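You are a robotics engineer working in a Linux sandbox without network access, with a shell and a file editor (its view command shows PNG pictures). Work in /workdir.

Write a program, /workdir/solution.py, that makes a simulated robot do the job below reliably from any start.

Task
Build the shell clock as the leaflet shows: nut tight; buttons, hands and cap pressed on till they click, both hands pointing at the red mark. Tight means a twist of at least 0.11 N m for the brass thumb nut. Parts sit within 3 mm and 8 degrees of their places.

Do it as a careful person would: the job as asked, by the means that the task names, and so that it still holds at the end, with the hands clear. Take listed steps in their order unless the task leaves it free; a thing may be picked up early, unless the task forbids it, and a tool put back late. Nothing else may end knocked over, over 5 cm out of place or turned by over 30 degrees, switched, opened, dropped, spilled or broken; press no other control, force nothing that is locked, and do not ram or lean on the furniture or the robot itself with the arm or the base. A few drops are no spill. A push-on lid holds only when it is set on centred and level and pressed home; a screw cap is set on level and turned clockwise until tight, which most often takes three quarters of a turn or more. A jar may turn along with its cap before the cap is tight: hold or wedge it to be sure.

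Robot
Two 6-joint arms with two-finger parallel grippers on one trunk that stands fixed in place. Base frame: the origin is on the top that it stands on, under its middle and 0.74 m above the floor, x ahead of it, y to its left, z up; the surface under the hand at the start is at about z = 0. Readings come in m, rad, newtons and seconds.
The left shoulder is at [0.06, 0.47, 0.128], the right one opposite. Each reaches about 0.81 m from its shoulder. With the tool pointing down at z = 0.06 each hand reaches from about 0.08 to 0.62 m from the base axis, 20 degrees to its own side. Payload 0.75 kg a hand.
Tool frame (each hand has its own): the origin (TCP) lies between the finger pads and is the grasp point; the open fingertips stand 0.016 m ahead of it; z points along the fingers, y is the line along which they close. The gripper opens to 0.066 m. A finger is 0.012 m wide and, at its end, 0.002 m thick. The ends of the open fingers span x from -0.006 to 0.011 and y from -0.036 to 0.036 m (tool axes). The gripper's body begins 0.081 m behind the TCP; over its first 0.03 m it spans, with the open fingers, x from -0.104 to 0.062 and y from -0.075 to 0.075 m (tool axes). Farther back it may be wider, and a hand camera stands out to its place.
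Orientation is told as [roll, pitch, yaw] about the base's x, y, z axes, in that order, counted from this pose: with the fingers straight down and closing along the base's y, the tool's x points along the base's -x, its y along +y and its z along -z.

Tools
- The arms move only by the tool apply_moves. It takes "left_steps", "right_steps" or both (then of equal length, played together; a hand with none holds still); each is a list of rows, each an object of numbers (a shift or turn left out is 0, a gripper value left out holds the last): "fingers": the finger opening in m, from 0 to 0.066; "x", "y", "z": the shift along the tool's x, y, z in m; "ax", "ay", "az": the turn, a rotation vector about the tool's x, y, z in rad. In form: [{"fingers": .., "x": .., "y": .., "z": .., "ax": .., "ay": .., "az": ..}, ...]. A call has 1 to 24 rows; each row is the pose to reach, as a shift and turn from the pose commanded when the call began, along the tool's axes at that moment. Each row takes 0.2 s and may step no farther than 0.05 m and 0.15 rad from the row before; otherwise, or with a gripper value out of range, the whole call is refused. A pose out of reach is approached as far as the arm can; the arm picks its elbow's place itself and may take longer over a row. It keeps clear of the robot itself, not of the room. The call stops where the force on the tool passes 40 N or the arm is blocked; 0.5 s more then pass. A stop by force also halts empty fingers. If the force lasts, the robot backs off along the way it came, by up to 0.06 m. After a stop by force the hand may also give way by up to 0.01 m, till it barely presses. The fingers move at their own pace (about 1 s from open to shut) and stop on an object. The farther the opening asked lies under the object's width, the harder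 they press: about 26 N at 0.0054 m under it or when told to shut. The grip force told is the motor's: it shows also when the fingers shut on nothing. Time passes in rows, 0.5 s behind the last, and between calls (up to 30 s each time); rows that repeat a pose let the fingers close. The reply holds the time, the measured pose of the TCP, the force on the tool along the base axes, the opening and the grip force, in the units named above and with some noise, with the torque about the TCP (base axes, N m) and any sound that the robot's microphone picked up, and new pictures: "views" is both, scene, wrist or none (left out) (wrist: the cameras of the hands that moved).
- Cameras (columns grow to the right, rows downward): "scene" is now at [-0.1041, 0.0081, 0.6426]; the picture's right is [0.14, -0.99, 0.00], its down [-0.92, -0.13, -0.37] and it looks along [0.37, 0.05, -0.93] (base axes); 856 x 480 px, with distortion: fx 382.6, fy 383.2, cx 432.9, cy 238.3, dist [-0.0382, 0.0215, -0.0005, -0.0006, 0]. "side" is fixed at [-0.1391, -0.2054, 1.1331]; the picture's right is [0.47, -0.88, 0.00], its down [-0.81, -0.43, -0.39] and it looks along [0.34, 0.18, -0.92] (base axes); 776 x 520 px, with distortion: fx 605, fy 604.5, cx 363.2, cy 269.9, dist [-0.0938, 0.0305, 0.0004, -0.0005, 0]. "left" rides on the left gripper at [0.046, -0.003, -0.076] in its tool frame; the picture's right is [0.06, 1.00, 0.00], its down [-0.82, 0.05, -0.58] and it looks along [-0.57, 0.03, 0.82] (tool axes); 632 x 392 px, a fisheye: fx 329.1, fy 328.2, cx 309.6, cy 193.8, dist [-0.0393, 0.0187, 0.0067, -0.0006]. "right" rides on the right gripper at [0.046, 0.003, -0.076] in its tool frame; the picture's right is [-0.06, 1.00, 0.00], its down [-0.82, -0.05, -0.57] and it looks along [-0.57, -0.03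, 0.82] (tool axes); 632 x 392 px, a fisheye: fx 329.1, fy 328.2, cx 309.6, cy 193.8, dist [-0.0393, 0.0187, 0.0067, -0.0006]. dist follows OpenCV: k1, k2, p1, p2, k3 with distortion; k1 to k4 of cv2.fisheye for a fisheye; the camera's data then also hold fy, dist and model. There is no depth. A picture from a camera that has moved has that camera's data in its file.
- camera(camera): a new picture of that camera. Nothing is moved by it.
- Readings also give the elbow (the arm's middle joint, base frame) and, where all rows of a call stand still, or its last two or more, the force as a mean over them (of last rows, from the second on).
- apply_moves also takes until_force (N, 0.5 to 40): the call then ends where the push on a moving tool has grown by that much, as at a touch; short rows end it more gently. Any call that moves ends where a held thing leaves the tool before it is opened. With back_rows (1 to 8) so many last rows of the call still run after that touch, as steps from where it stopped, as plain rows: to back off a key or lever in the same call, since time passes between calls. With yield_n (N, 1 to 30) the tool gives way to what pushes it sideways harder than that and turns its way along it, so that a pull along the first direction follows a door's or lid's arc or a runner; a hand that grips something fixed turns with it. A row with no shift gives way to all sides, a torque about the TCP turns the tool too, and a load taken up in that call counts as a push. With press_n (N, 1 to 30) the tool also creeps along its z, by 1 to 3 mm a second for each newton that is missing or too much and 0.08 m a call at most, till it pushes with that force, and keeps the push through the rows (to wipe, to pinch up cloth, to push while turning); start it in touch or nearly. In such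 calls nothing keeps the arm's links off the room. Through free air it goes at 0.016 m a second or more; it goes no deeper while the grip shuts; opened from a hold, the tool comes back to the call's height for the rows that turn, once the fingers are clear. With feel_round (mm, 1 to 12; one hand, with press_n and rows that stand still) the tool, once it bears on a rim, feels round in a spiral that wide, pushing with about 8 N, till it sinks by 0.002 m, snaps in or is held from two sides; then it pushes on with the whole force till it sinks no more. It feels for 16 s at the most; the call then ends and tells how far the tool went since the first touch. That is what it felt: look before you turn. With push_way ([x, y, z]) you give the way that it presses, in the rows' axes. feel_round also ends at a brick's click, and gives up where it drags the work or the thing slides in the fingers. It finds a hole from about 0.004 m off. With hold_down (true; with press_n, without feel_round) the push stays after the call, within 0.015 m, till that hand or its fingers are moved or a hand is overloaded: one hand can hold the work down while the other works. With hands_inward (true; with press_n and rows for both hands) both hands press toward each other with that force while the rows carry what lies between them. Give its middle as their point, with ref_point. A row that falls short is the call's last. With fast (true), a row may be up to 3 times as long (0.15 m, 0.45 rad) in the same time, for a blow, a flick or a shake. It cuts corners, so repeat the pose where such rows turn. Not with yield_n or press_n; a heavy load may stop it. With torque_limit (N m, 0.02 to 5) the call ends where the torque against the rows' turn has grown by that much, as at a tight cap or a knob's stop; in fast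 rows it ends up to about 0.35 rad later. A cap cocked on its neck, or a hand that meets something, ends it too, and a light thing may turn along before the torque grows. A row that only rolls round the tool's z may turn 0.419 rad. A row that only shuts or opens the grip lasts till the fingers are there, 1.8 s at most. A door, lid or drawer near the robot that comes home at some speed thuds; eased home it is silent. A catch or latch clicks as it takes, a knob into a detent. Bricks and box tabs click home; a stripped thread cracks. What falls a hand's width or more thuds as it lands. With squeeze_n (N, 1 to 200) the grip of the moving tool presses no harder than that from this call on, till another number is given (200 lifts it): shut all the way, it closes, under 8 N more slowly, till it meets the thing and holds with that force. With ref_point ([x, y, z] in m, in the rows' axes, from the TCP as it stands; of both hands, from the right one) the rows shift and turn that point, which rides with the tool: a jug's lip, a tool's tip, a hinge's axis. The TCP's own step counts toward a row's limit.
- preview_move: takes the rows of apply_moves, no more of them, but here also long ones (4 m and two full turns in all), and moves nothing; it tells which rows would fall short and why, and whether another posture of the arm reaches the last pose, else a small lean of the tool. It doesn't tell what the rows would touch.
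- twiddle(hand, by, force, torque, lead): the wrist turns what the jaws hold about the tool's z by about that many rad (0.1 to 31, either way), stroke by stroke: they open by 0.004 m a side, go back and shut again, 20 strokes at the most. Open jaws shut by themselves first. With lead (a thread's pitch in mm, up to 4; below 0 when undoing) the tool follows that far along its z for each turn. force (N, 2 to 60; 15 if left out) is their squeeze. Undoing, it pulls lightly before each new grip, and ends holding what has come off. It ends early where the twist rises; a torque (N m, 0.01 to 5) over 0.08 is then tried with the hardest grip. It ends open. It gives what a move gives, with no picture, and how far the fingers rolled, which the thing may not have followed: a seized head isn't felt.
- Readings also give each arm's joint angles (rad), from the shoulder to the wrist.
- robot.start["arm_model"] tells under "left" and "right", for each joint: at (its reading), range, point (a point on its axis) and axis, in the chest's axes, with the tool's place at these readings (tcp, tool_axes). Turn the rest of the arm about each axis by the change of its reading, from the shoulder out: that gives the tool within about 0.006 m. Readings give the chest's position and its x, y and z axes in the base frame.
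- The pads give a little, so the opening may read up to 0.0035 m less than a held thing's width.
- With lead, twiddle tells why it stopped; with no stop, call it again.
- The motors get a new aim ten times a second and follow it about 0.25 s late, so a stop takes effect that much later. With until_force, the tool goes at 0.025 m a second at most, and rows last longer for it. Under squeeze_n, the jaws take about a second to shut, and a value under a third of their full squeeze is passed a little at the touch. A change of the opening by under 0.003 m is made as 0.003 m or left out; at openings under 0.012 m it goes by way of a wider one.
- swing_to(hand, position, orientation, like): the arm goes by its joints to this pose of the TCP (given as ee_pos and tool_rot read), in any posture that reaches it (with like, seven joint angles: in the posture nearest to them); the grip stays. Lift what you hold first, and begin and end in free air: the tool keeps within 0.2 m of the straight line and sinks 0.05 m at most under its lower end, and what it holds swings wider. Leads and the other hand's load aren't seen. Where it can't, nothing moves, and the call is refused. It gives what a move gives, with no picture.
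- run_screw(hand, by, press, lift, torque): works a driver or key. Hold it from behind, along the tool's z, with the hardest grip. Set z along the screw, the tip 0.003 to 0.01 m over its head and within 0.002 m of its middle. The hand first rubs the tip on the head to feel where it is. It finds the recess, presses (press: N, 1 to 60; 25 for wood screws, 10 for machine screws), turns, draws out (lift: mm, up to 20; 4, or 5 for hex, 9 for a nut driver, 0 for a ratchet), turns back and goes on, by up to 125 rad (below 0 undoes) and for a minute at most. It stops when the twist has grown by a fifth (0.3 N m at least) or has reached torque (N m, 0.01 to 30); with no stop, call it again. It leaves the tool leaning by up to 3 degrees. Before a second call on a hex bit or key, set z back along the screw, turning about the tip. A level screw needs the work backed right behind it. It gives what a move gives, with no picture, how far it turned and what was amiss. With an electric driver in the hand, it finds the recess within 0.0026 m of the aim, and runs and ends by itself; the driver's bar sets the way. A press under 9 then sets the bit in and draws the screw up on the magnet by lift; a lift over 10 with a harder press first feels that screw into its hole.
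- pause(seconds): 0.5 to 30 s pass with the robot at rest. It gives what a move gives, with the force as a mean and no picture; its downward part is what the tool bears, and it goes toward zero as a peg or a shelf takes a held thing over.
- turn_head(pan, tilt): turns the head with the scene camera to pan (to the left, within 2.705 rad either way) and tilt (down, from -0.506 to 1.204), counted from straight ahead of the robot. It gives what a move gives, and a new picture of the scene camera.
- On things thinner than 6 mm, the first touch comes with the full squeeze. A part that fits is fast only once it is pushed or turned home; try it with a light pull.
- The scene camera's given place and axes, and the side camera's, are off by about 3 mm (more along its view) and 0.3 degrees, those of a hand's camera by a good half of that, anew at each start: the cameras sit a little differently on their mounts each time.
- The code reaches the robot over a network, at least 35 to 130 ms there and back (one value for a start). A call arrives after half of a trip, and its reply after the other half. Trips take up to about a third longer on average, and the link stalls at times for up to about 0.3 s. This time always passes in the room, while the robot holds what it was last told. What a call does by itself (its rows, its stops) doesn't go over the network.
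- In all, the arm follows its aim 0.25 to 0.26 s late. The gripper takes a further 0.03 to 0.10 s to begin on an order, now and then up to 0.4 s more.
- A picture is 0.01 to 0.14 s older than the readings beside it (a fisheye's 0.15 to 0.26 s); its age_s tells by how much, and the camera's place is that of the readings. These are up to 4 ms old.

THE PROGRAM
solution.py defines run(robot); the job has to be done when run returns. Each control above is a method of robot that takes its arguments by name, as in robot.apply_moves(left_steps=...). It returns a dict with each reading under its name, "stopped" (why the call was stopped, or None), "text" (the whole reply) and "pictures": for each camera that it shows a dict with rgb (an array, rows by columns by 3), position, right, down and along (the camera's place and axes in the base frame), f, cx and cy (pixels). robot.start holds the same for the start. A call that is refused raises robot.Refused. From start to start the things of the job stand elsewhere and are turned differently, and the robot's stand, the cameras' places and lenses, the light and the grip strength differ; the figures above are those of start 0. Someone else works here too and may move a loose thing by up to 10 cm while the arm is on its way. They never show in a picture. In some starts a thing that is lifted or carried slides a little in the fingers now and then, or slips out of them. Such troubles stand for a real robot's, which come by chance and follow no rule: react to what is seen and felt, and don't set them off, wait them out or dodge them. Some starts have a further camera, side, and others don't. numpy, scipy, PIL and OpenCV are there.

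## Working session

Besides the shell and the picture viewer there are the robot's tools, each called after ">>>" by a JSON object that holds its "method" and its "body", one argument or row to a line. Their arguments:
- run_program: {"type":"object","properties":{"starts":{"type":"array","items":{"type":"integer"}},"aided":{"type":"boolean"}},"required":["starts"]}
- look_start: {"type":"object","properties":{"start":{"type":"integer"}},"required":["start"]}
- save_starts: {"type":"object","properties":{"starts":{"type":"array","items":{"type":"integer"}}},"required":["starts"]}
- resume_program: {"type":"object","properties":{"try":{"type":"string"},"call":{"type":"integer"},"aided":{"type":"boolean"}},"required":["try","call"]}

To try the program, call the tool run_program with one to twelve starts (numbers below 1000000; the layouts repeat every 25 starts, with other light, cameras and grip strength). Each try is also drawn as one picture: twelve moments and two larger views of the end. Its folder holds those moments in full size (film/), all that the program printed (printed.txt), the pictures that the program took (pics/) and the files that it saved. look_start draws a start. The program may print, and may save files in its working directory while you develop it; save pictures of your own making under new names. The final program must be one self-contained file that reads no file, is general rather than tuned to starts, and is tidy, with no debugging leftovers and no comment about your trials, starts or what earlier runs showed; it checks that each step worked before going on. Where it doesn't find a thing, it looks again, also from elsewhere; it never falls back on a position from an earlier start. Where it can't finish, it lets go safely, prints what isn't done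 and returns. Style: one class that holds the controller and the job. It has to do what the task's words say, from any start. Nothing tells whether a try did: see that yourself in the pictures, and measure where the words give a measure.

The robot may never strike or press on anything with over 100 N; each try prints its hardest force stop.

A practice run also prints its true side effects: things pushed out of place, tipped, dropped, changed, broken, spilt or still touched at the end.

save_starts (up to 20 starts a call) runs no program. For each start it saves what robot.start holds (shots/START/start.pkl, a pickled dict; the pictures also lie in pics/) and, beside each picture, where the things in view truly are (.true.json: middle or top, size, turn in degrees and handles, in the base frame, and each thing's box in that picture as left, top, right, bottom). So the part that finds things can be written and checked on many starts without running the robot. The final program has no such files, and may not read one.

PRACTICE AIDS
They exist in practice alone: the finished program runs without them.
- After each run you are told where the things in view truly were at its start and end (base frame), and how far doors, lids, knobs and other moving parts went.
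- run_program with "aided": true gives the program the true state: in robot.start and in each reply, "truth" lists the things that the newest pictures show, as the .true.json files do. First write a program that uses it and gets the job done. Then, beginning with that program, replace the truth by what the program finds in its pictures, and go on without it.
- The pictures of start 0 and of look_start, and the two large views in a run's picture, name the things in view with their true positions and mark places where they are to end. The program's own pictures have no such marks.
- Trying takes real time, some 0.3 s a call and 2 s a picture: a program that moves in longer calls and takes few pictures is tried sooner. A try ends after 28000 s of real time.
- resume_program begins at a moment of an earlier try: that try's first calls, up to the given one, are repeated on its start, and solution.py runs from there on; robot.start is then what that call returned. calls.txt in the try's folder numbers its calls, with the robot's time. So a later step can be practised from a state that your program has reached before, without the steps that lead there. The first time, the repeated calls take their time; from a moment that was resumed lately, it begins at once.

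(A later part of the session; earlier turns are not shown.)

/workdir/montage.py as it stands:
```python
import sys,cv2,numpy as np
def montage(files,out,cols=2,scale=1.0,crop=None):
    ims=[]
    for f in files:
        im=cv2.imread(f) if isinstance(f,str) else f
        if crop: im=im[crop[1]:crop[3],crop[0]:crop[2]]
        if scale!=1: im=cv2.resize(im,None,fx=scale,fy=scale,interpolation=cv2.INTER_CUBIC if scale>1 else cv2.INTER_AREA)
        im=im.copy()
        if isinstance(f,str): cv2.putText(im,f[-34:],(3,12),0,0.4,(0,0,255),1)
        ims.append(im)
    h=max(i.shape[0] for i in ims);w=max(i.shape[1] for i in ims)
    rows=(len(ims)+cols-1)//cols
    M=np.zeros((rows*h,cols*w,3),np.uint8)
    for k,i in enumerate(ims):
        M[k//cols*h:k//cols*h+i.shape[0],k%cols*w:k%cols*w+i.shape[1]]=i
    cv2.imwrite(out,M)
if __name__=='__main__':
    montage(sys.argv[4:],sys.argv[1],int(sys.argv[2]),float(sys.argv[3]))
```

```bash
cd /workdir; cat src/d_top.py src/e_ctrl.py
```

```text
# ---------------------------------------------------------------- the table from above

MAP_STEP = 0.002
MAP_HEIGHT = MAT_TOP + 0.009


def top_view(view, height):
    """The picture redrawn as a map of the level plane at this height."""
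    x, y = np.meshgrid(np.arange(-0.08, 0.62, MAP_STEP), np.arange(-0.66, 0.66, MAP_STEP), indexing='ij')
    pixels = project(view.lens, apply(inv(view.pose), np.dstack([x, y, 0 * x + height])))
    rgb, seen = sample(view.rgb, pixels), sample(view.clear, pixels) > 0.99
    return SimpleNamespace(x=x, y=y, rgb=np.float32(rgb), seen=seen, edges=edge_maps(gradients(rgb), 12, 4) * seen)


def ring_scores(plan, radius):
    """For each place on the map, the share of a circle around it that lies on an edge."""
    total = 0
    for k in range(24):
        shift = -radius / MAP_STEP * np.array([np.cos(k * np.pi / 12), np.sin(k * np.pi / 12)])
        total = total + cv2.warpAffine(plan.edges[k % 12], np.c_[np.eye(2), shift], plan.x.shape[::-1])
    return total / 24


def distances(plan, place):
    return np.hypot(plan.x - place[0], plan.y - place[1])


def find_face(view):
    """The face's x, y and the heading of its red mark, which lies opposite the painted sea."""
    plan = top_view(view, FACE_TOP)
    scores = ring_scores(plan, FACE_RADIUS)
    best = scores.argmax()
    if scores.flat[best] < 0.7:
        return None
    x, y = plan.x.flat[best], plan.y.flat[best]
    away = distances(plan, (x, y))
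    blue = (plan.rgb[..., 2] - plan.rgb[..., 0]) / (plan.rgb[..., 2] + 1)
    inside = (away < PEG_CIRCLE - 0.02) & (away > 0.03) & plan.seen
    sea = np.clip(blue - np.percentile(blue[inside], 40) - 0.06, 0, 0.15) * inside
    if sea.sum() < 5:
        return None
    return np.array([x, y, np.arctan2(np.sum(sea * (y - plan.y)), np.sum(sea * (x - plan.x)))])


def find_mat(view, face):
    """The mat's lowest and highest x and y: the grey-blue patch that the face stands on."""
    plan = top_view(view, MAT_TOP)
    away = distances(plan, face)
    rgb = cv2.GaussianBlur(plan.rgb, (0, 0), 0.7) + 1
    around = (away > FACE_RADIUS + 0.01) & (away < FACE_RADIUS + 0.05) & (rgb[..., 2] > 0.85 * rgb[..., 0])
    if not around.any():
        return None
    ratio = np.log(rgb / np.median(rgb[around], 0))
    alike = (np.ptp(ratio, axis=2) < 0.13) & (ratio.mean(2) < 0.3) & (ratio.mean(2) > -0.6)
    patches = ndimage.label(ndimage.binary_opening(alike, np.ones((5, 5))))[0]
    shares = np.bincount(patches[around], minlength=2)[1:] / around.sum()
    mat = np.isin(patches, 1 + np.flatnonzero(shares > 0.1)) | (away < FACE_RADIUS)
    rows = plan.x[mat.sum(1) > 0.45 * mat.sum(1).max(), 0]
    columns = plan.y[0, mat.sum(0) > 0.25 * mat.sum(0).max()]
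    border = 0.006
    return np.array([[rows[0] - border, columns[0] - border], [rows[-1] + border, columns[-1] + border]])


def colours_at(view, points):
    """The colours of points in the base frame, and which of them are seen."""
    pixels = project(view.lens, apply(inv(view.pose), points))
    return np.float32(sample(view.rgb, pixels)), sample(view.clear, pixels) > 0.99


def find_leaflet(view, mat):
    """The y of the middle of the leaflet: the palest stretch behind the mat."""
    ys = np.arange(-0.7, 0.7, 0.005)
    rows = np.array([[(mat[1, 0] + LEAFLET_GAP + LEAFLET_LEAN * z, y, z) for y in ys] for z in np.linspace(0.01, 0.08, 8)])
    colours, _ = colours_at(view, rows)
    paleness = ndimage.uniform_filter1d(colours.min(2).mean(0), int(LEAFLET_WIDTH / 0.005))
    return ys[np.argmax(paleness * (np.abs(ys - mat[:, 1].mean()) < 0.2))]


def colour_misses(colours, kind, grey):
    """How far each colour is from a kind's, under whatever likely light suits it best."""
    gains = np.geomspace(0.5 if kind == 'nut' else 0.7, 1.5, 12)
    lit = lab_of(gains[None, :, None] * grey * KINDS[kind].colour)
    return norm(lab_of(colours.reshape(-1, 1, 3)) - lit, axis=2).min(1).reshape(colours.shape[:-1])


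def look_of(view, kind, pose, grey):
    """How far the part at this pose is from its kind's colour, and the way that its blade points."""
    part = KINDS[kind]
    if part.blade:
        rays = np.array([circle_edge(0, 0, 0.002, radius, 120)[:, :3]
                         for radius in part.blade * np.linspace(0.35, 0.75, 8)])
        colours, seen = colours_at(view, apply(pose, rays))
        misses = np.where(seen, np.minimum(colour_misses(colours, kind, grey), 50), 35).mean(0)
        misses = ndimage.gaussian_filter1d(misses, 1.5, mode='wrap')
        return 0.7 * misses.min(), misses.argmin() * 2 * np.pi / 120
    radii = np.linspace(part.hole + 0.002 if part.hole else 0, (0.75 if part.hole else 0.5) * part.radius, 4)
    colours, seen = colours_at(view, apply(pose, np.vstack([circle_edge(0, 0, 0.8 * part.height, radius, 12)[:, :3]
                                                           for radius in radii])))
    if not seen.any():
        return np.inf, 0.0
    return float(colour_misses(colours[seen].mean(0), kind, grey)), 0.0


def find_parts(view, wanted, allowed, grey):
    """Match the wanted parts to the round things on the map, by their size, hole and colour.

    Round things that match no part are listed too, with no kind.
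    """
    plan = top_view(view, MAP_HEIGHT)
    rings = {radius: ring_scores(plan, radius) for radius in {part.radius for part in KINDS.values()}}
    free = allowed(plan.x, plan.y) & plan.seen
    light = plan.rgb.mean(2)
    holes = np.clip(5 * (1 - ndimage.minimum_filter(light, 3) / (cv2.blur(light, (9, 9)) + 1)), 0, 1)
    things, others = [], []
    for smallest, largest in ((0.02, 0.03), (0.01, 0.02), (0, 0.01)):
        kinds = [kind for kind in wanted if smallest < KINDS[kind].radius < largest]
        scores = np.max([ring for radius, ring in rings.items() if smallest < radius < largest], 0)
        peaks = np.argwhere((scores == ndimage.maximum_filter(scores, 9)) & (scores > 0.52) & free)
        spots = [SimpleNamespace(place=np.array([plan.x[i, j], plan.y[i, j]]), cell=(i, j)) for i, j in peaks]
        costs = np.full((len(kinds), len(spots) + len(kinds)), 4.0)
        headings = np.zeros(costs.shape)
        for row, kind in enumerate(kinds):
            part = KINDS[kind]
            for column, spot in enumerate(spots):
                pose = level(*spot.place, MAP_HEIGHT - 0.6 * part.height)
                miss, headings[row, column] = look_of(view, kind, pose, grey)
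                costs[row, column] = (miss / 10 + 4 * (1 - rings[part.radius][spot.cell])
                                      + (not part.blade) * abs(holes[spot.cell] - (part.hole > 0)))
        for row, column in zip(*linear_sum_assignment(costs)):
            if column < len(spots):
                radius = KINDS[kinds[row]].radius
                things.append(SimpleNamespace(kind=kinds[row], place=spots[column].place, radius=radius,
                                              heading=headings[row, column], doubt=costs[row, column]))
                free &= distances(plan, spots[column].place) > radius + 0.004
        others += [(spot, 0.8 * largest) for spot in spots if scores[spot.cell] > 0.75]
    return things + [SimpleNamespace(kind=None, place=spot.place, radius=radius, heading=0.0, doubt=np.inf)
                     for spot, radius in others if free[spot.cell]]


# ---------------------------------------------------------------- room for the gripper

def gripper_points(opening):
    """Points on the outside of the fingers, the gripper's body and its camera, in the tool's frame."""
    sections = ((16, -1.3, 8.7, 2.5), (11, -2, 10, 4), (6, -3, 11, 5.6), (0, -4, 12, 7.5), (-8, -6, 14, 10),
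                (-20, -8, 17, 14), (-36, -11, 21, 19), (-37, -15, 25, 45))
    fingers = [(x, side * (500 * opening + y), z) for z, back, front, thickness in sections
               for x in (back, front) for y in (0, thickness) for side in (-1, 1)]
    body = [(x, y, -81) for x in (-104, -60, -20, 20, 62) for y in (-75, -37, 0, 37, 75)]
    return np.array(fingers + body + [(62, 0, -68)]) / 1000


def cylinders_of(kind, pose):
    """Upright cylinders (x, y, radius, top) that cover a part."""
    part = KINDS[kind or 'cockle']
    top = apply(pose, (0, 0, part.height))[2] + part.radius * np.sin(slant_of(pose))
    blade = [(*apply(pose, (along, 0, 0.004)), 0.005) for along in np.arange(0.01, part.blade, 0.008)]
    return [(*apply(pose, (0, 0, part.wall / 2))[:2], part.radius, top)] + [(x, y, r, z) for x, y, z, r in blade]


def wide_for(kind):
    return min(2 * (KINDS[kind].radius + FINGER_ROOM), FULL_OPENING)


def cheapest(options):
    return min((option for option in options if option is not None), key=lambda option: option.cost, default=None)


def beyond(box, points):
    """How far points lie outside a box of lowest and highest x and y; negative inside it."""
    return np.maximum(box[0] - points[..., :2], points[..., :2] - box[1]).max(-1)


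class ClockBuilder:
    """Drives the robot through the leaflet's steps."""

    def __init__(self, robot):
        self.robot = robot
        self.readings = dict(robot.start)
        self.arms = [self.describe_arm('left', 0), self.describe_arm('right', 6)]
        # The filter's state: six joint offsets for each arm, then the face's x, y and heading.
        self.state = np.zeros(15)
        self.spread = spread_of([0.02] * 12, [1.0] * 3)
        self.head_shift = np.zeros(3)
        self.mat = None
        self.leaflet = None
        self.things = []
        self.done = []
        self.sounds = ''

    def describe_arm(self, name, first_offset):
        model, chest = self.readings['arm_model'][name], np.array(self.readings['chest position'])
        points, axes = np.array(model['point'])[JOINTS] + chest, np.array(model['axis'])[JOINTS]
        tool = frame_of_axes(model['tcp'] + chest, model['tool_axes'])
        return SimpleNamespace(
            name=name, points=points, axes=axes / norm(axes, axis=1, keepdims=True), tool=tool,
            angles=np.array(model['at'])[JOINTS], limits=np.array(model['range'])[JOINTS].T,
            shoulder=points[1], hand_length=norm(tool[:3, 3] - points[4]),
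            length=norm(points[2] - points[1]) + norm(points[4] - points[2]),
            offsets=slice(first_offset, first_offset + 6), aim=None, lag=np.zeros(6), seen_from=None,
            mount=inv(self.read_pose(name)) @ camera_frame(self.readings['pictures'][name]),
            calibrated=False, held=None, parked=False, anchored=False)

    # ------------------------------------------------------------ readings

    def call(self, control, **arguments):
        reply = getattr(self.robot, control)(**arguments)
        self.readings.update(reply)
        self.sounds += ''.join(line for line in reply['text'].splitlines() if line.startswith('heard'))
        return reply

    def read_pose(self, name):
        return tool_frame(self.readings[name + '_ee_pos'], self.readings[name + '_tool_rot'])

    def read_angles(self, arm):
        rough = np.array(self.readings[arm.name + '_joint angles'])[JOINTS]
        exact = inverse(arm, self.read_pose(arm.name), rough)
        return rough if exact is None else exact

    def true_angles(self, arm):
        return self.read_angles(arm) + self.state[arm.offsets]

    def tool(self, arm):
        """Where the tool truly is, as far as the filter knows."""
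        return forward(arm, self.true_angles(arm))[0]

    def opening(self, arm):
        return self.readings[arm.name + '_opening']

    def face(self):
        return level(*self.state[12:14], FACE_TOP, self.state[14])

    # ------------------------------------------------------------ motion

    def aim_for(self, arm, angles, force=0.0):
        """The joint command that brings the arm to these true angles, pushing down with a force."""
        lift = forward(arm, angles)[1][2]
        return angles - self.state[arm.offsets] + arm.lag + lift * (SAG - force / STIFFNESS)

    def move(self, arm, aims, fingers=None, **options):
        """Run through joint commands, a row or more for each; False if the robot stopped on the way."""
        arm.parked = False
        path = [(arm.aim, forward(arm, arm.aim)[0])]
        for aim in aims:
            start, count = path[-1], 1
            while True:
                leg = [(step, forward(arm, step)[0]) for step in np.linspace(start[0], aim, count + 1)]
                steps = np.array([twist(inv(a[1]) @ b[1]) for a, b in zip(leg, leg[1:])])
                excess = max(norm(steps[:, :3], axis=1).max() / 0.045, norm(steps[:, 3:], axis=1).max() / 0.14)
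                if excess <= 1:
                    break
                count = max(count + 1, int(count * excess))
            path += leg[1:]
        for first in range(0, len(path) - 1, 20):
            rows = [dict(zip(('x', 'y', 'z', 'ax', 'ay', 'az'), map(float, twist(inv(path[first][1]) @ pose))))
                    for _, pose in path[first + 1:first + 21]]
            if fingers is not None:
                rows[0]['fingers'] = float(np.clip(fingers, 0, FULL_OPENING))
            reply = self.call('apply_moves', **{arm.name + '_steps': rows}, **options)
            if 'out of reach' in reply['text']:
                self.anchor(arm)
                return False
            if reply['stopped'] or 'press_n' in options:
                arm.aim, arm.anchored = self.read_angles(arm), False
                return not reply['stopped']
            arm.aim = path[first + len(rows)][0]
        return True

    def anchor(self, arm):
        """Command the pose that the arm has, so that the command is known again."""
        readings = self.readings
        pose = dict(position=list(readings[arm.name + '_ee_pos']), orientation=list(readings[arm.name + '_tool_rot']))
        arm.aim, arm.anchored = self.read_angles(arm), True
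        self.call('swing_to', hand=arm.name, like=list(readings[arm.name + '_joint angles']), **pose)

    def solve(self, arm, pose, slack=0.003):
        """The true joint angles for a pose, or None if it is out of reach."""
        angles = inverse(arm, pose)
        if angles is None:
            return None
        read = angles - self.state[arm.offsets]
        stretch = arm.length * np.cos(max(read[2] - 0.03 - ELBOW_OFFSET, 0) / 2)
        within = np.all(read > arm.limits[0] + 0.06) and np.all(read < arm.limits[1] - 0.06)
        return angles if within and stretch < arm.length - slack else None

    def overhead(self, arm, angles):
        """A posture at cruising height over this one, drawn in as far as reach and the leaflet demand."""
        pose = forward(arm, angles)[0]
        pose = raised(pose, max(0, CRUISE - pose[2, 3]))
        inward = np.r_[arm.shoulder[:2] - pose[:2, 3], 0]
        for distance in np.arange(0, 0.2, 0.01):
            drawn = frame(inward / norm(inward) * distance) @ pose
            if self.stretch(arm, drawn) < arm.length - 0.006 and self.leaflet_gap(drawn, self.opening(arm)) > 0.01:
                found = inverse(arm, drawn, angles)
                if found is not None:
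                    return found
        return angles

    def travel(self, arm, pose, fingers=None):
        """Go up, across at cruising height and down to a pose."""
        start, goal = self.true_angles(arm), self.solve(arm, pose)
        if goal is None:
            return False
        way = [goal]
        if norm(twist(inv(self.tool(arm)) @ pose) * (1, 1, 1, 0.1, 0.1, 0.1)) > 0.03:
            first, last = self.overhead(arm, start), self.overhead(arm, goal)
            count = 2 + int(np.abs(last - first)[:3].max() / 0.35)
            way = [self.overhead(arm, angles) for angles in np.linspace(first, last, count)] + way
        return self.move(arm, [self.aim_for(arm, angles) for angles in way + [goal]], fingers)

    def park(self, arm):
        if not arm.parked:
            self.travel(arm, frame(np.array(PARK) * (1, np.sign(arm.shoulder[1]), 1)) @ DOWN)
            if not arm.anchored:
                self.anchor(arm)
            arm.parked = True

    def line(self, arm, pose, heights, force=0.0):
        """Joint commands for a pose raised by each of the heights."""
        angles, aims = self.true_angles(arm), []
        for height in heights:
            found = inverse(arm, raised(pose, height), angles)
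            angles = angles if found is None else found
            aims.append(self.aim_for(arm, angles, force))
        return aims

    def rise(self, arm, height, fingers=None):
        return self.move(arm, self.line(arm, self.tool(arm), height * np.array([0.25, 0.5, 1])), fingers)

    def align(self, arm, pose, tolerance, tries=5):
        """Come straight down to a pose in free air, again and again till the miss is small.

        A fading shake at the top frees the joints from their friction, so that each descent
        ends like the last one and the miss can be learnt. Returns the miss of the fingertips.
        """
        goal = inverse(arm, pose, self.true_angles(arm))
        miss = np.full(3, np.inf)
        for attempt in range(tries if goal is not None else 0):
            descent = self.line(arm, pose, RUN_UP * np.array([1, 0.75, 0.5, 0.3, 0.15, 0.05, 0, 0]))
            shake = [descent[0] + SHAKE * size * (-1) ** i for i, size in enumerate(np.linspace(2, 0.7, 6))]
            if not self.move(arm, descent[:1] + shake + descent):
                return np.full(3, np.inf)
            miss = apply(self.tool(arm), PAD) - apply(pose, PAD)
            if norm(miss[:2]) < tolerance * (1 + attempt / 5) and abs(miss[2]) < 0.001 + 2 * tolerance:
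                break
            arm.lag = np.clip(arm.lag + (goal - self.true_angles(arm)) / (1.2 + attempt / 2), -0.03, 0.03)
        return miss

    def grip(self, arm, opening, **options):
        return self.move(arm, [arm.aim], opening, **options)

    # ------------------------------------------------------------ seeing

    def view_of(self, arm):
        """A new picture of a hand's camera."""
        picture = self.call('camera', camera=arm.name)['pictures'][arm.name]
        if not arm.calibrated:
            self.calibrate_mount(arm, picture)
        return make_view(picture, self.tool(arm) @ arm.mount, finger_mask(picture, arm.mount, self.opening(arm)))

    def calibrate_mount(self, arm, picture):
        """Find from the fingers' outline where the camera sits on the hand."""
        view = make_view(picture, None, np.ones(picture['rgb'].shape[:2], np.float32))
        outline = finger_outline(self.opening(arm))
        found = fit(view, lambda eye: outline, inv(arm.mount), spread_of([0.002] * 3, [0.0005] * 3))
        if found.score > 0.75:
            arm.mount, arm.calibrated = inv(found.pose), True

    def grey_in(self, view):
        """The mat's colour in a view, or None if too little of it shows."""
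        x, y = np.meshgrid(*[np.arange(low + 0.02, high - 0.02, 0.01) for low, high in self.mat.T])
        bare = np.hypot(x - self.state[12], y - self.state[13]) > FACE_RADIUS + 0.03
        colours, seen = colours_at(view, np.c_[x[bare], y[bare], np.full(bare.sum(), MAT_TOP)])
        return np.median(colours[seen], 0) if seen.sum() > 30 else None

    def reset_face(self, face):
        self.state[12:] = face
        self.spread[12:, :] = self.spread[:, 12:] = 0
        self.spread[12:, 12:] = spread_of(0.005, 0.005, 0.05)

    def disturb_face(self, shift):
        self.spread[12:, 12:] += spread_of(shift, shift, 8 * shift)

    def survey(self):
        """Look at the whole table from the head, with both arms out of the way."""
        for arm in self.arms:
            self.park(arm)
        picture = self.call('camera', camera='scene')['pictures']['scene']
        view = make_view(picture, frame(self.head_shift) @ camera_frame(picture),
                         np.ones(picture['rgb'].shape[:2], np.float32))
        face = find_face(view)
        if face is not None and (norm(face[:2] - self.state[12:14]) > 0.018
                                 or abs(wrap(face[2] - self.state[14])) > 0.2):
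            self.reset_face(face)
        if self.mat is None and face is not None:
            self.mat = find_mat(view, face)
            self.leaflet = find_leaflet(view, self.mat)
        if self.mat is None:
            return False
        self.things = self.parts_in(view, self.grey_in(view))
        return True

    def parts_in(self, view, grey):
        eye, foot = view.pose[:3, 3], self.mat[1, 0] + LEAFLET_GAP

        def allowed(x, y):
            crossing = eye[1] + (y - eye[1]) * (foot - eye[0]) / np.maximum(x - eye[0], 0.01)
            free = (x < foot - 0.005) | (np.abs(crossing - self.leaflet) > LEAFLET_WIDTH / 2)
            free &= np.hypot(x - self.state[12], y - self.state[13]) > FACE_RADIUS + 0.002
            for arm in self.arms:
                free &= np.hypot(x - arm.shoulder[0], y - arm.shoulder[1]) > 0.1
            return free & (np.hypot(x, y) > 0.05) & (x > -0.03)

        things = find_parts(view, [kind for kind, hour in STEPS if (kind, hour) not in self.done], allowed, grey)
        for thing in things:
            part = KINDS[thing.kind or 'cockle']
            foot = self.support(thing.place) + part.stand
            place = eye[:2] + (thing.place - eye[:2]) * (eye[2] - foot - 0.6 * part.height) / (eye[2] - MAP_HEIGHT)
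            thing.pose, thing.failures = level(*place, foot, thing.heading), 0
        return things

    def expect(self, arm, target):
        """A target's pose in a hand camera's frame, and how a step in it follows from the filter's state."""
        read = self.read_angles(arm)

        def seen(state):
            return inv(forward(arm, read + state[arm.offsets])[0] @ arm.mount) @ target(state)

        if arm.seen_from is not None:
            drift = 0.0003 + 0.004 * min(norm((read - arm.seen_from) * (1, 1, 1, 1, 1, 0.3)), 1)
            self.spread[arm.offsets, arm.offsets] += drift ** 2 * np.eye(6)
        arm.seen_from = read
        expected = seen(self.state)
        slopes = np.array([twist(inv(expected) @ seen(self.state + 1e-5 * unit)) / 1e-5 for unit in np.eye(15)]).T
        return expected, slopes

    def sight_face(self, arm, view):
        """Fit the face in a hand's picture and update the filter with it."""
        expected, slopes = self.expect(arm, lambda state: level(*state[12:14], FACE_TOP, state[14]))
        noise = spread_of([0.0002] * 3, [0.001] * 3)
        for shift in (0.0005, 0.008):
            self.disturb_face(shift)
            spread = slopes @ self.spread @ slopes.T + noise
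            found = fit(view, lambda eye: face_outline(self.done, eye), expected, spread)
            if found.score > 0.6:
                gain = self.spread @ slopes.T @ inv(spread)
                self.state += gain @ found.step
                self.spread -= gain @ (spread - found.spread) @ gain.T
                self.spread = (self.spread + self.spread.T) / 2
                view.pose = self.tool(arm) @ arm.mount
                return True
        return False
```

```bash
cd /workdir; cat src/f_plan.py src/g_job.py dev/wrap.py
```

```text
    def sight_thing(self, arm, view, thing, shift):
        """Fit a loose part in a hand's picture, within about so much of where it is thought to be."""
        found = fit_loose(view, thing.kind, thing.pose, shift)
        if found.score < 0.6:
            return False
        pose, middle = view.pose @ found.pose, frame((0, 0, KINDS[thing.kind].wall / 2))
        if slant_of(pose) < 0.12:
            heading = heading_of((pose if KINDS[thing.kind].blade else thing.pose)[:3, 0])
            pose = level(*(pose @ middle)[:3, 3], heading) @ inv(middle)
        thing.pose = pose
        return True

    def sight_held(self, arm, view):
        """Fit the held part in its hand's picture; False if it is gone."""
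        held = arm.held
        if self.opening(arm) < 2 * KINDS[held.kind].radius - 0.005:
            return False
        axes = np.kron(np.eye(2), held.gripped[:3, :3].T)
        for slip in (1, 4):
            spread = spread_of(0.0012 * slip, 0.001, 0.0012 * slip, 0.01, 0.015 * slip ** 2, 0.01)
            spread = axes @ spread @ axes.T + spread_of([0] * 5, 0.04 * slip)
            found = fit(view, partial(part_outline, held.kind), inv(arm.mount) @ held.gripped, spread)
            if found.score > 0.6:
                held.pose = arm.mount @ found.pose
                held.gripped = held.gripped if slip == 1 else held.pose
                return True
        return False

    def sight_both(self, arm):
        """Find the held part and the face in one picture."""
        view = self.view_of(arm)
        if not self.sight_held(arm, view):
            return False
        part, pose = KINDS[arm.held.kind], inv(arm.mount) @ arm.held.pose
        rims = [circle_edge(0, 0, z, part.radius, 24)[:, :3] for z in (0, part.wall)]
        view = without(view, apply(pose, np.vstack(rims + [[0, 0, part.height]])))
        if part.blade:
            view = without(view, apply(pose, [(x, y, 0) for x in (0, part.blade) for y in (-0.005, 0.005)]))
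        return self.sight_face(arm, view)

    def look_at(self, arm, place, turn=0.0):
        """A hand camera's view of a place from well above."""
        way = place[:2] - arm.shoulder[:2]
        place = arm.shoulder[:2] + way * min(1, 0.5 / norm(way))
        pose = level(*place, 0.16, heading_of(way) + turn) @ DOWN
        return self.view_of(arm) if self.travel(arm, pose, FULL_OPENING) else None

    def study_face(self):
        """Learn the arms' joint offsets, and where the head camera errs, from views of the face."""
        from_head = self.state[12:14].copy()
        for arm in self.arms:
            for turn in (-0.5, 0.5):
                view = self.look_at(arm, self.state[12:14], turn)
                if view is not None:
                    self.sight_face(arm, view)
            self.park(arm)
        self.head_shift[:2] = self.state[12:14] - from_head
        self.mat += self.head_shift[:2]

    # ------------------------------------------------------------ planning

    def support(self, place):
        """The height of what a thing at this place rests on."""
        if norm(place[:2] - self.state[12:14]) < FACE_RADIUS:
            return FACE_TOP
        return MAT_TOP if beyond(self.mat, place) < 0 else 0.0

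    def seat(self, step):
        """The pose in which a step's part is to end."""
        kind, hour = step
        return self.face() @ level(*(peg_place(hour) if hour else (0, 0)), KINDS[kind].seat)

    def obstacles(self, but=None):
        """Everything that stands on the table or on the face's pegs, as upright cylinders."""
        cylinders = [MAST]
        for arm in self.arms:
            cylinders += [(*arm.shoulder[:2], 0.1, 0.02), (*arm.shoulder[:2], 0.06, 0.2)]
        for kind, hour in self.done:
            if hour:
                cylinders += cylinders_of(kind, self.seat((kind, hour)))
        for thing in self.things:
            if thing is not but:
                cylinders += cylinders_of(thing.kind, thing.pose)
        return np.array(cylinders)

    def stretch(self, arm, pose):
        return norm(apply(pose, (0, 0, -arm.hand_length)) - arm.shoulder)

    def leaflet_gap(self, pose, opening):
        if self.leaflet is None:
            return np.inf
        x, y, z = apply(pose, gripper_points(opening)).T
        ahead = (self.mat[1, 0] + LEAFLET_GAP + LEAFLET_LEAN * z - x) / np.hypot(1, LEAFLET_LEAN)
        return np.max([ahead, np.abs(y - self.leaflet) - LEAFLET_WIDTH / 2, z - 0.29], 0).min()

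    def clearance(self, pose, opening, cylinders):
        """How far the gripper stays from everything, where just over a floor counts as far."""
        points = apply(pose, gripper_points(opening))
        gaps = norm(points[:, None, :2] - cylinders[:, :2], axis=2) - cylinders[:, 2]
        gaps = [np.maximum(gaps, 3 * (points[:, None, 2] - cylinders[:, 3])).min()]
        for aside, top in ((-np.inf, 0), (beyond(self.mat, points), MAT_TOP),
                           (norm(points[:, :2] - self.state[12:14], axis=1) - FACE_RADIUS, FACE_TOP)):
            gaps.append(np.maximum(aside, 0.012 + 3 * (points[:, 2] - top)).min())
        return min(*gaps, self.leaflet_gap(pose, opening) - 0.005)

    def stance(self, arm, pose, hold, turn, cylinders, opening, rise):
        """The tool's pose for a hold on a part that is turned so about its axis, with its cost, or None."""
        tool = pose @ frame(turn=(0, 0, np.radians(turn))) @ hold
        stretch = self.stretch(arm, raised(tool, rise))
        if stretch > arm.length - 0.014:
            return None
        gap = self.clearance(tool, opening, cylinders)
        angles = self.solve(arm, tool) if gap > -0.003 else None
        if angles is None or abs(angles[5]) > 2.9:
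            return None
        cost = (300 * max(0, 0.008 - gap) + 0.1 * abs(angles[5]) + abs(angles[3])
                + 20 * max(0, stretch - arm.length + 0.03))
        return SimpleNamespace(cost=cost, tool=tool, turn=turn)

    def carry(self, arm, thing, start, goal, rise, tilts):
        """The cheapest way for an arm to bring a thing from one pose to another, or None."""
        part, cylinders, best = KINDS[thing.kind], self.obstacles(but=thing), None
        turns = [turn + half for turn in range(-30, 31, 10) for half in (0, 180)] if part.blade else ALL_TURNS
        for tilt in tilts:
            if best is not None and best.cost < 3 * tilt:
                break
            hold = grasp(thing.kind, tilt, part.tips)
            takes = [self.stance(arm, start, hold, turn, cylinders, wide_for(thing.kind), LOOK) for turn in turns]
            if not any(takes):
                continue
            puts = [self.stance(arm, goal, hold, turn, cylinders, wide_for(thing.kind), rise) for turn in turns]
            for take, put in zip(takes, puts) if part.blade else [(cheapest(takes), cheapest(puts))]:
                if take and put:
                    cost = take.cost + put.cost + 3 * tilt + bool(part.blade) * abs(np.sin(np.radians(take.turn)))
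                    best = cheapest([best, SimpleNamespace(cost=cost, arm=arm, thing=thing, take=take, hold=hold)])
        return best

    def free_spots(self, thing):
        """Level poses at which a thing could be left for the other hand, the likeliest first."""
        part, cylinders = KINDS[thing.kind], self.obstacles(but=thing)
        cylinders = np.vstack([cylinders, (*self.state[12:14], FACE_RADIUS + 0.005, FACE_TOP), (0, 0, 0.09, 0)])
        spots = []
        for x, y, heading in product(np.arange(0.04, self.mat[1, 0] - 0.04, 0.02), np.arange(-0.3, 0.31, 0.02),
                                     np.arange(8) * np.pi / 4 if part.blade else [0]):
            pose = level(x, y, self.support(np.array([x, y])), heading)
            body = np.array(cylinders_of(thing.kind, pose))
            gaps = norm(body[:, None, :2] - cylinders[:, :2], axis=2) - body[:, None, 2] - cylinders[:, 2]
            edge = beyond(self.mat, body) * np.sign(beyond(self.mat, body[0])) - body[:, 2]
            if gaps.min() > 0.015 and edge.min() > 0.012:
                spots.append(pose)
        return sorted(spots, key=lambda pose: max(norm(pose[:2, 3] - arm.shoulder[:2]) for arm in self.arms))

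    def plan(self, step):
        """Which thing to take next, with which arm and how; spot tells where it is left on the way."""
        kind, hour = step
        things = [thing for thing in self.things if thing.kind == kind]
        goal, entry = self.seat(step), PEG_HEIGHT if hour else SPINDLE_HEIGHT - KINDS[kind].seat
        for tilts in (EASY_TILTS, np.r_[EASY_TILTS, HARD_TILTS]):
            last_tilts = [0] if kind == 'nut' else tilts
            routes = [self.carry(arm, thing, thing.pose, goal, entry + 0.01, last_tilts)
                      for arm in self.arms for thing in things]
            for route in filter(None, routes):
                route.spot = None
                route.cost += 0.5 * route.thing.doubt + route.thing.failures
            for thing in things if not any(route and route.cost < 4 for route in routes) else []:
                for spot in self.free_spots(thing)[:24:3]:
                    last = cheapest(self.carry(arm, thing, spot, goal, entry + 0.01, last_tilts) for arm in self.arms)
                    first = last and cheapest(self.carry(arm, thing, thing.pose, spot, 0.02, tilts) for arm in self.arms)
                    if first:
                        first.spot, first.cost = spot, first.cost + last.cost + 2 + 0.5 * thing.doubt + thing.failures
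                        routes.append(first)
            if any(routes):
                return cheapest(routes)
        return None

    # ------------------------------------------------------------ handling

    def pick(self, route):
        """Look closely at a thing, grip it and lift it."""
        arm, thing = route.arm, route.thing
        wide = wide_for(thing.kind)
        hold = frame(turn=(0, 0, np.radians(route.take.turn))) @ route.hold
        if not self.travel(arm, raised(thing.pose @ hold, LOOK), wide):
            return False
        for height, tolerance, shift in ((LOOK, 0.004, 0.004), (0.008, 0.0015, 0.0015)):
            self.align(arm, raised(thing.pose @ hold, height), tolerance)
            if not self.sight_thing(arm, self.view_of(arm), thing, shift):
                return False
        if norm(self.align(arm, thing.pose @ hold, 0.001)) > 0.004:
            return False
        gripped = inv(self.tool(arm)) @ thing.pose
        gripped[1, 3] = 0
        self.grip(arm, 0)
        arm.held = SimpleNamespace(kind=thing.kind, gripped=gripped, pose=gripped)
        self.rise(arm, 0.03)
        self.things = [other for other in self.things if other is not thing]
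        return self.sight_held(arm, self.view_of(arm))

    def stance_for_held(self, arm, goal, rise):
        held, cylinders = arm.held, self.obstacles()
        return cheapest(self.stance(arm, goal, inv(held.pose), turn, cylinders, wide_for(held.kind), rise)
                        for turn in ([0] if KINDS[held.kind].blade else ALL_TURNS))

    def let_go(self, arm):
        self.grip(arm, min(self.opening(arm) + 0.009, FULL_OPENING))
        arm.held = None

    def set_down(self, arm, spot):
        """Leave the held part at a free spot."""
        stance = self.stance_for_held(arm, spot, 0.02)
        if stance is None or not self.travel(arm, raised(stance.tool, 0.02)):
            return False
        self.align(arm, raised(stance.tool, 0.008), 0.003)
        self.move(arm, self.line(arm, stance.tool, [0.005, 0.002, 0, -0.001, -0.001]))
        self.let_go(arm)
        self.rise(arm, 0.03)
        return True

    def hover(self, arm, step, turn, height):
        """Bring the held part to a height straight over its seat, by sight."""
        def goal():
            return self.seat(step) @ frame(turn=(0, 0, np.radians(turn))) @ inv(arm.held.pose)

        for attempt in range(4):
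            self.align(arm, raised(goal(), height), 0.0005)
            if not self.sight_both(arm):
                return None
            miss = (self.tool(arm) @ arm.held.pose)[:3, 3] - raised(self.seat(step), height)[:3, 3]
            if norm(miss[:2]) < 0.0005 + 0.0002 * attempt:
                break
        return goal()

    def height_over(self, arm, step):
        return (self.tool(arm) @ arm.held.pose)[2, 3] - self.seat(step)[2, 3]

    def push_home(self, arm, goal):
        """Push down harder and harder till the part clicks."""
        self.sounds = ''
        for force in (10, 18, 26, 33):
            if 'snap' in self.sounds or not self.move(arm, self.line(arm, goal, [0] * 3, force)):
                break
        self.move(arm, self.line(arm, self.tool(arm), [0] * 2))
        self.disturb_face(0.002)
        return 'snap' in self.sounds

    def mount(self, arm, step):
        """Put the held part on its peg or on the spindle."""
        kind, hour = step
        entry = (PEG_HEIGHT if hour else SPINDLE_HEIGHT - KINDS[kind].seat) + 0.003
        stance = self.stance_for_held(arm, self.seat(step), entry + 0.008)
        if stance is None:
            return False
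        over = self.overhead(arm, self.solve(arm, raised(stance.tool, entry + 0.008)))
        if not self.travel(arm, forward(arm, over)[0]) or not self.sight_both(arm):
            return False
        goal = self.hover(arm, step, stance.turn, entry)
        if goal is None:
            return False
        self.sounds = ''
        self.move(arm, self.line(arm, goal, np.r_[np.arange(entry, 0, -0.002)[1:], 0, 0]))
        seated = self.finish(arm, step, goal)
        self.let_go(arm)
        self.rise(arm, entry + 0.02)
        return seated

    def finish(self, arm, step, goal):
        if step[0] in ('washer', 'sand dollar'):
            return True
        return 'snap' in self.sounds or self.push_home(arm, goal)

    # ------------------------------------------------------------ the job

    def try_step(self, step):
        """One go at a step; True once its part is on."""
        route = self.plan(step) if self.survey() else None
        if route is None:
            return False
        arm = route.arm
        if not self.pick(route):
            if arm.held:
                self.let_go(arm)
            return False
        if route.spot is not None:
            self.set_down(arm, route.spot)
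            return False
        return self.mount(arm, step)

    def build(self):
        for arm in self.arms:
            self.anchor(arm)
        self.call('turn_head', pan=0.0, tilt=1.15)
        if self.survey():
            self.study_face()
        for step in STEPS:
            if not any(self.try_step(step) for _ in range(4)):
                break
            self.done.append(step)
        for arm in self.arms:
            self.park(arm)
        for kind, hour in STEPS[len(self.done):]:
            print('Not done:', kind, f'at {hour}' if hour else '')


def run(robot):
    ClockBuilder(robot).build()
"""Development wrapper: logs, overlays, state snapshots, replay."""
import sys,os,time,pickle,json,copy,traceback,functools
sys.path.insert(0,'/workdir/dev')
import clock
from clock import *
import ov
np.set_printoptions(precision=1,suppress=True,linewidth=220,floatmode='fixed')
KEYS={'time','chest position','chest axes','head pan, tilt'}|{h+k for h in ('left_','right_') for k in ('ee_pos','tool_rot','contact_force','wrist_torque','opening','finger_force','joint angles','elbow','mean force')}
def extra(o): return [l for l in o['text'].split('\n') if l.split(':')[0] not in KEYS and 'joints allow' not in l and l!='taken' and 'stops so far' not in l]
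def strip(o):
    o=dict(o)
    if o.get('pictures'): o['pictures']={k:{**p,'rgb':cv2.imencode('.png',p['rgb'])[1]} for k,p in o['pictures'].items()}
    return o
def unstrip(o):
    o=dict(o)
    if o.get('pictures'): o['pictures']={k:{**p,'rgb':cv2.imdecode(p['rgb'],1)} for k,p in o['pictures'].items()}
    return o
real_fit=clock.fit; real_loose=clock.fit_loose
class Dev(ClockBuilder):
    out='.'; quiet=False
    def __init__(s,robot,snap=None):
        s.f=open(s.out+'/log.txt','w'); s.n=0; s.nf=0; s.depth=0; s.stack=[]; s.rec=open(s.out+'/rec.pkl','wb'); os.makedirs(s.out+'/ov',exist_ok=True); os.makedirs(s.out+'/snap',exist_ok=True)
        pickle.dump(strip(robot.start),s.rec)
        clock.fit=s.fit; clock.fit_loose=s.fit_loose
        if snap is None: super().__init__(robot)
        else:
            s.__dict__.update(pickle.load(open(snap,'rb'))); s.robot=robot; s.readings.update(robot.start)
    def snap(s,tag):
        d={k:v for k,v in s.__dict__.items() if k not in('f','rec','robot','depth','stack')}
        d['readings']={k:v for k,v in d['readings'].items() if k!='pictures'}
        pickle.dump(d,open('%s/snap/%04d_%s.pkl'%(s.out,s.n,tag.replace(' ','_')),'wb'))
    def pr(s,*a): print('%4d'%s.n+' '*s.depth,*a,file=s.f,flush=True)
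    def call(s,control,**k):
        o=super().call(control,**k); s.n+=1
        pickle.dump((control,k,strip(o)),s.rec); s.rec.flush()
        ex=extra(o) if control not in('camera','turn_head') else []
        if ex: s.pr('TEXT',str(ex)[:400])
        return o
    def fit_loose(s,view,kind,pose,shift):
        s.quiet=True; f=real_loose(view,kind,pose,shift); s.quiet=False
        if f.score: f.step=twist(inv(pose)@view.pose@f.pose)
        return s.fit(view,partial(part_outline,kind),inv(view.pose)@pose,None,f)
    def fit(s,view,outline,expected,spread,f=None):
        f=f or real_fit(view,outline,expected,spread); s.nf+=not s.quiet
        tag=s.stack[-1] if s.stack else ''
        if s.quiet: return f
        if f.score: s.pr('fit',s.nf,tag,'%.2f n%d'%(f.score,f.count),f.step*1000)
        else: s.pr('fit',s.nf,tag,'nothing')
        try:
            im,px=ov.draw(view,outline,expected,(0,0,255),S=2)
            if f.score: im,px=ov.draw(view,outline,f.pose,(0,255,0),im,S=2)
            if tag not in('sight_face',) and len(px): im=ov.crop(im,px,S=2,m=20,size=320)
            cv2.putText(im,'%d %.2f'%(s.nf,f.score),(3,im.shape[0]-6),0,.6,(255,255,0),2)
            cv2.imwrite('%s/ov/%04d_%s.jpg'%(s.out,s.nf,tag),im)
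        except Exception as e: s.pr('overlay',e)
        return f
    def truth(s,name): return [t for t in s.readings.get('truth') or [] if name in t['name']]
    def st(s,arm):
        r=s.readings; return 'tip %s F %s T %.2f op %.1f/%.0f'%(apply(s.tool(arm),PAD)*1000,np.array(r[arm.name+'_contact_force']),r[arm.name+'_wrist_torque'][2],s.opening(arm)*1000,r[arm.name+'_finger_force'])
    def move(s,arm,aims,fingers=None,**k):
        r=super().move(arm,aims,fingers,**k)
        if s.stack and s.stack[-1] not in('align','travel','rise'): s.pr('move',s.st(arm),k or '')
        return r
    def align(s,arm,pose,*a,**k):
        n=s.n; s.stack.append('align'); m=super().align(arm,pose,*a,**k); s.stack.pop()
        s.pr('align x%d'%(s.n-n),m*1000,'lag',arm.lag*1000); return m
    def plan(s,step):
        t=time.process_time(); r=super().plan(step)
        s.pr('PLAN',step,'t=%.0f'%s.readings['time'],r and '%s cost %.1f at %s turn %d tilt %.0f spot %s'%(r.arm.name,r.cost,r.thing.pose[:3,3]*1000,r.take.turn,np.degrees(slant_of(r.hold@DOWN)),None if r.spot is None else r.spot[:3,3]*1000),'cpu %.1f'%(time.process_time()-t))
        return r
    def survey(s):
        r=super().survey(); s.pr('survey',r,'face',s.state[12:]*1000,' '.join('%s:%.1f'%((t.kind or '?')[:3],t.doubt) for t in s.things)); return r
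    def try_step(s,step):
        s.snap(step[0]+str(step[1] or '')); r=super().try_step(step); s.pr('STEP',step,r); return r
def traced(name):
    def m(s,*a,**k):
        s.stack.append(name)
        if name in('mount','finish'): s.snap(name)
        try: r=getattr(ClockBuilder,name)(s,*a,**k)
        finally: s.stack.pop()
        if name in SAY: s.pr(name,'->',r if not isinstance(r,np.ndarray) else 'pose')
        if name=='sight_face' and r:
            arm=a[0]; s.pr('  off',s.state[arm.offsets]*1000,'face',s.state[12:]*1000,*(['held-seat',getattr(s,'_miss')(arm)] if arm.held and hasattr(s,'_step') else []))
        return r
    setattr(Dev,name,m)
SAY=('pick','mount','set_down','push_home','tighten','press_top','check')
for n in SAY+('sight_face','sight_thing','sight_held','calibrate_mount','travel','rise','finish'):
    if hasattr(ClockBuilder,n): traced(n)
def _miss(s,arm):
    h=inv(s.seat(s._step))@s.tool(arm)@arm.held.pose; return np.r_[h[:3,3],h[:2,2],heading_of(h[:3,0])]*1000
Dev._miss=_miss
_ts=Dev.try_step
def _try(s,step): s._step=step; return _ts(s,step)
Dev.try_step=_try
def guarded(d,f):
    try: f()
    except Exception: traceback.print_exc(); d.pr(traceback.format_exc())
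    print('done',len(d.done),'calls',d.n,'t',d.readings['time'],'cpu',round(time.process_time()))
```

```bash
cd /workdir; sed -n 1,200p runs/011_start2/log.txt | awk '$1>=28 && $1<=72' | cut -c1-260
```

```text
  29 fit 9 sight_held 0.72 n55 [-0.6  0.6  0.6 -7.7 -3.9  0.0]
  29 pick -> True
  31 fit 10 sight_held 0.84 n55 [ -0.6   0.6   0.2  -4.3 -18.2   0.0]
  31 fit 11 sight_face 0.91 n102 [ 0.1 -0.5 -0.2  0.3  0.5 -3.5]
  31   off [ -2.2   2.4 -12.6  19.9   5.4  -8.9] face [295.3  40.6   2.2] held-seat [  -0.8    0.8   63.7  -10.7   11.8 -774.6]
  33 fit 12 sight_held 0.85 n55 [ -0.6   0.6   0.1  -4.2 -19.8   0.0]
  33 fit 13 sight_face 0.91 n89 [0.2 0.2 0.2 0.0 1.1 2.9]
  33   off [ -1.9   3.2 -13.9  19.3   5.4  -8.4] face [295.6  40.6   5.0] held-seat [  -2.4    2.6   46.4    3.4  -10.0 -779.9]
  35 align x2 [ 0.4  0.5 -0.2] lag [-0.2  8.6  4.1  4.5  1.8  2.9]
  36 fit 14 sight_held 0.81 n56 [ -0.6   0.5  -0.1  -9.4 -20.7   0.0]
  36 fit 15 sight_face 0.89 n32 [ 0.2 -0.1 -0.0 -0.4  0.2 -1.2]
  36   off [ -1.6   2.5 -12.6  18.9   5.0  -8.3] face [295.7  40.6   3.6] held-seat [  -0.3    2.1   11.7    3.9    3.3 -781.5]
  39 TEXT ['the left tool went since the first touch: [0.0004, -0.0021, -0.0061]', 'stopped in row 3 (left hand): it sank and bears again, or is held from two sides; the commanded pose is now the measured one']
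  40 fit 16 sight_held 0.86 n55 [ -0.5   0.5   0.0  -9.8 -38.6   0.0]
  40 fit 17 sight_face 0.98 n25 [ 0.1 -0.1  0.0 -0.1 -0.0 -0.1]
  40   off [ -1.6   2.6 -12.7  18.9   5.1  -8.2] face [295.7  40.5   3.6] held-seat [   0.9   -1.2   -1.5   -5.4   10.9 -782.2]
  40 TRIAL starfish 0 feel [-1.7  1.3 11.7] [0.0 0.9 7.2] [-0.0  1.1  4.6] [ 1.5 -0.2 -1.5] [2.1 4.8 2.8]  seated [ 1.5 -0.2 -1.5]
  44 align x2 [ 0.3 -0.4 -0.7] lag [-1.1  5.7  8.0  2.0 -1.1  0.5]
  45 fit 18 sight_held 0.81 n55 [ -0.6   0.5   0.1 -12.1 -33.4   0.0]
  45 fit 19 sight_face 0.98 n24 [-0.3  0.0  0.1 -0.1 -0.0 -0.1]
  45   off [ -1.6   2.7 -12.8  18.9   5.2  -8.2] face [295.5  40.5   3.6] held-seat [  -0.3   -1.5   11.3    3.7   -3.1 -782.2]
  47 TRIAL starfish 1 direct [ 0.9 -1.3 11.3] [ 0.7 -0.1 -0.6] [ 0.2  0.2 -1.7] [0.7 6.5]  seated None
  49 align x1 [ 0.1 -0.8 -1.3] lag [-1.1  5.7  8.0  2.0 -1.1  0.5]
  50 fit 20 sight_held 0.82 n55 [ -0.6   0.4   0.1 -13.9 -33.6   0.0]
  50 fit 21 sight_face 0.90 n22 [-1.4  1.1 -0.0  0.1  0.1  0.0]
  50   off [ -1.6   2.7 -12.8  18.8   5.2  -8.2] face [294.1  41.6   3.6] held-seat [   0.3   -3.0   10.7    2.7    1.8 -783.9]
  53 TEXT ['the left tool went since the first touch: [0.0026, -0.0026, -0.0062]', 'stopped in row 3 (left hand): it sank and bears again, or is held from two sides; the commanded pose is now the measured one']
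  54 fit 22 sight_held 0.43 n57 [-2.7  1.6  2.3 -4.9 -6.1  0.0]
  54 fit 23 sight_held 0.59 n52 [ -3.8   1.2   3.1 140.9 508.6  -0.6]
  54 TRIAL starfish 2 feel [ 2.3 -1.9 10.7] [ 0.1 -1.3  4.9] [ 0.1 -1.3  4.9] [ 3.7 -1.4 -1.5] [7.9 9.8 3.2]  seated [ 3.7 -1.4 -1.5]
  58 fit 24 sight_held 0.41 n57 [-2.5  1.5  1.8 -5.6 -1.0  0.0]
  58 fit 25 sight_held 0.56 n52 [ -4.8   1.7  -0.0 131.6 503.3  -0.6]
  59 align x1 [ 0.3 -0.6 -0.1] lag [-1.1  5.7  8.0  2.0 -1.1  0.5]
  60 fit 26 sight_held 0.41 n57 [ -1.8   1.8   0.8  -6.8 -11.6   0.0]
  60 fit 27 sight_held 0.62 n51 [ -4.2   1.5   3.4 128.9 487.2  -0.5]
  60 fit 28 sight_face 0.94 n30 [-0.2  0.4  0.4 -0.6  0.2 14.7]
  60   off [ -1.6   3.7 -13.5  18.4   5.2  -8.0] face [294.0  42.0  18.4] held-seat [  -2.4    1.2   15.0  251.5 -449.6 -757.4]
  62 TRIAL starfish 3 direct [-2.5 -0.9 15.0] [ 0.2 -2.6  2.3] [ 0.4 -2.7  2.2] [2.3 7.1]  seated None
  66 align x3 [-0.2 -1.0  0.5] lag [-1.5 14.9  9.4  4.8 -0.9 -7.2]
  67 fit 29 sight_held 0.67 n51 [-0.2  0.1  0.2 -1.9 -1.4  0.0]
  67 fit 30 sight_face 0.87 n47 [ 0.3 -0.9  0.9 -2.9  1.0  6.8]
  67   off [ -1.3   3.8 -11.2  17.1   4.7 -10.7] face [293.9  42.0  22.1] held-seat [  -0.5   -2.0   11.9    1.8    0.8 -791.5]
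  71 fit 31 sight_held 0.65 n51 [-0.4  0.1  0.3 -1.1  1.5 -0.0]
  71 fit 32 sight_face 0.90 n35 [ 0.2  0.0  0.1 -1.5  4.4 -2.0]
  71   off [ -0.8   2.9 -10.5  15.4   3.8 -15.8] face [294.2  42.5  14.4] held-seat [   0.4   -1.6    2.0   -1.4    1.2 -785.0]
  71 TRIAL starfish 4 direct [ 1.1 -1.8 11.9] [ 1.7 -0.7  3.2] [ 1.4 -0.9  1.6] [1.8 7.3]  seated [ 1.4 -0.8  2.0]
```

```bash
cd /workdir; ls runs/011_start2 runs/011_start2/pics | head -40; cat dev/ov.py
```

```text
runs/011_start2:
calls.txt
film
film.png
log.txt
out.pkl
ov
pics
printed.txt
rec.pkl
snap
solution.py

runs/011_start2/pics:
000_left.json
000_left.png
000_right.json
000_right.png
000_scene.json
000_scene.png
000_side.json
000_side.png
003_scene.json
003_scene.png
006_scene.json
006_scene.png
008_left.json
008_left.png
011_left.json
011_left.png
015_right.json
015_right.png
017_right.json
017_right.png
020_scene.json
020_scene.png
021_scene.json
021_scene.png
025_left.json
025_left.png
"""overlay helpers for development"""
from clock import *
import pickle,sys,json
sys.path.insert(0,'/workdir'); from montage import montage
np.set_printoptions(precision=4,suppress=True,linewidth=200)
def draw(view,outline,pose,col=(0,255,0),im=None,S=3):
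    if im is None:
        im=cv2.resize(np.ascontiguousarray(view.rgb[...,::-1]),None,fx=S,fy=S,interpolation=cv2.INTER_CUBIC)
    px,n,_=sight_lines(view,outline,pose)
    for p in px: cv2.circle(im,(int((p[0]+.5)*S),int((p[1]+.5)*S)),1,col,-1)
    return im,px
def crop(im,px,S=3,m=25,size=400):
    c=(px.min(0)+px.max(0))/2; r=np.ptp(px,axis=0).max()/2+m
    M=np.array([[size/(2*r*S),0,-(c[0]-r)*size/(2*r)],[0,size/(2*r*S),-(c[1]-r)*size/(2*r)]])
    return cv2.warpAffine(im,M,(size,size),flags=cv2.INTER_AREA)
def rect(view,pose,z,half,step=0.0001,centre=(0,0)):
    x,y=np.meshgrid(np.arange(-half[0],half[0],step)+centre[0],np.arange(half[1],-half[1],-step)+centre[1])
    px=project(view.lens,apply(pose,np.dstack([x,y,0*x+z])))
    return cv2.remap(np.ascontiguousarray(view.rgb[...,::-1]),np.float32(px),None,cv2.INTER_CUBIC)
def load(run):
    import wrap as W
    f=open(f'/workdir/runs/{run}/rec.pkl','rb'); st=W.unstrip(pickle.load(f)); R=[]
    try:
        while 1: R.append(pickle.load(f))
    except EOFError: pass
    return st,R
def views(run,calls):
    """views at these call numbers (1-based), with the filter state that the log shows last before them"""
    import wrap as W,re
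    st,R=load(run); c=ClockBuilder(SimpleNamespace(start=st)); out={}
    offs=[(int(l.split()[0]),np.array(re.findall(r'-?\d+\.\d',l)[:9],float)/1000) for l in open(f'/workdir/runs/{run}/log.txt') if '  off ' in l]
    for i,(ct,k,o) in enumerate(R,1):
        c.readings.update(o)
        if ct=='camera' and k['camera']!='scene':
            arm=c.arms[k['camera']=='right']
            for n,v in offs:
                if n==i: c.state[arm.offsets]=v[:6]; c.state[12:]=v[6:]
            if not arm.calibrated or i in calls:
                p=W.unstrip(o)['pictures'][arm.name]
                if not arm.calibrated: c.calibrate_mount(arm,p)
                if i in calls:
                    out[i]=make_view(p,c.tool(arm)@arm.mount,finger_mask(p,arm.mount,c.opening(arm))); out[i].mount=arm.mount; out[i].face=c.face()
    return out
```

```bash
cd /workdir; cd runs/011_start2/pics; ls | grep left.png | head -24 | tr '\n' ' '; cd /workdir; python montage.py view/a.png 3 0.8 runs/011_start2/pics/036_left.png runs/011_start2/pics/040_left.png runs/011_start2/pics/050_left.png runs/011_start2/pics/054_left.png runs/011_start2/pics/060_left.png runs/011_start2/pics/071_left.png 2>&1 | tail -1
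```

```text
000_left.png 008_left.png 011_left.png 025_left.png 029_left.png 035_left.png 038_left.png 040_left.png 044_left.png 050_left.png 056_left.png 063_left.png 068_left.png 072_left.png 075_left.png 084_left.png 088_left.png 092_left.png 097_left.png 101_left.png 105_left.png 111_left.png 118_left.png 122_left.png 
```

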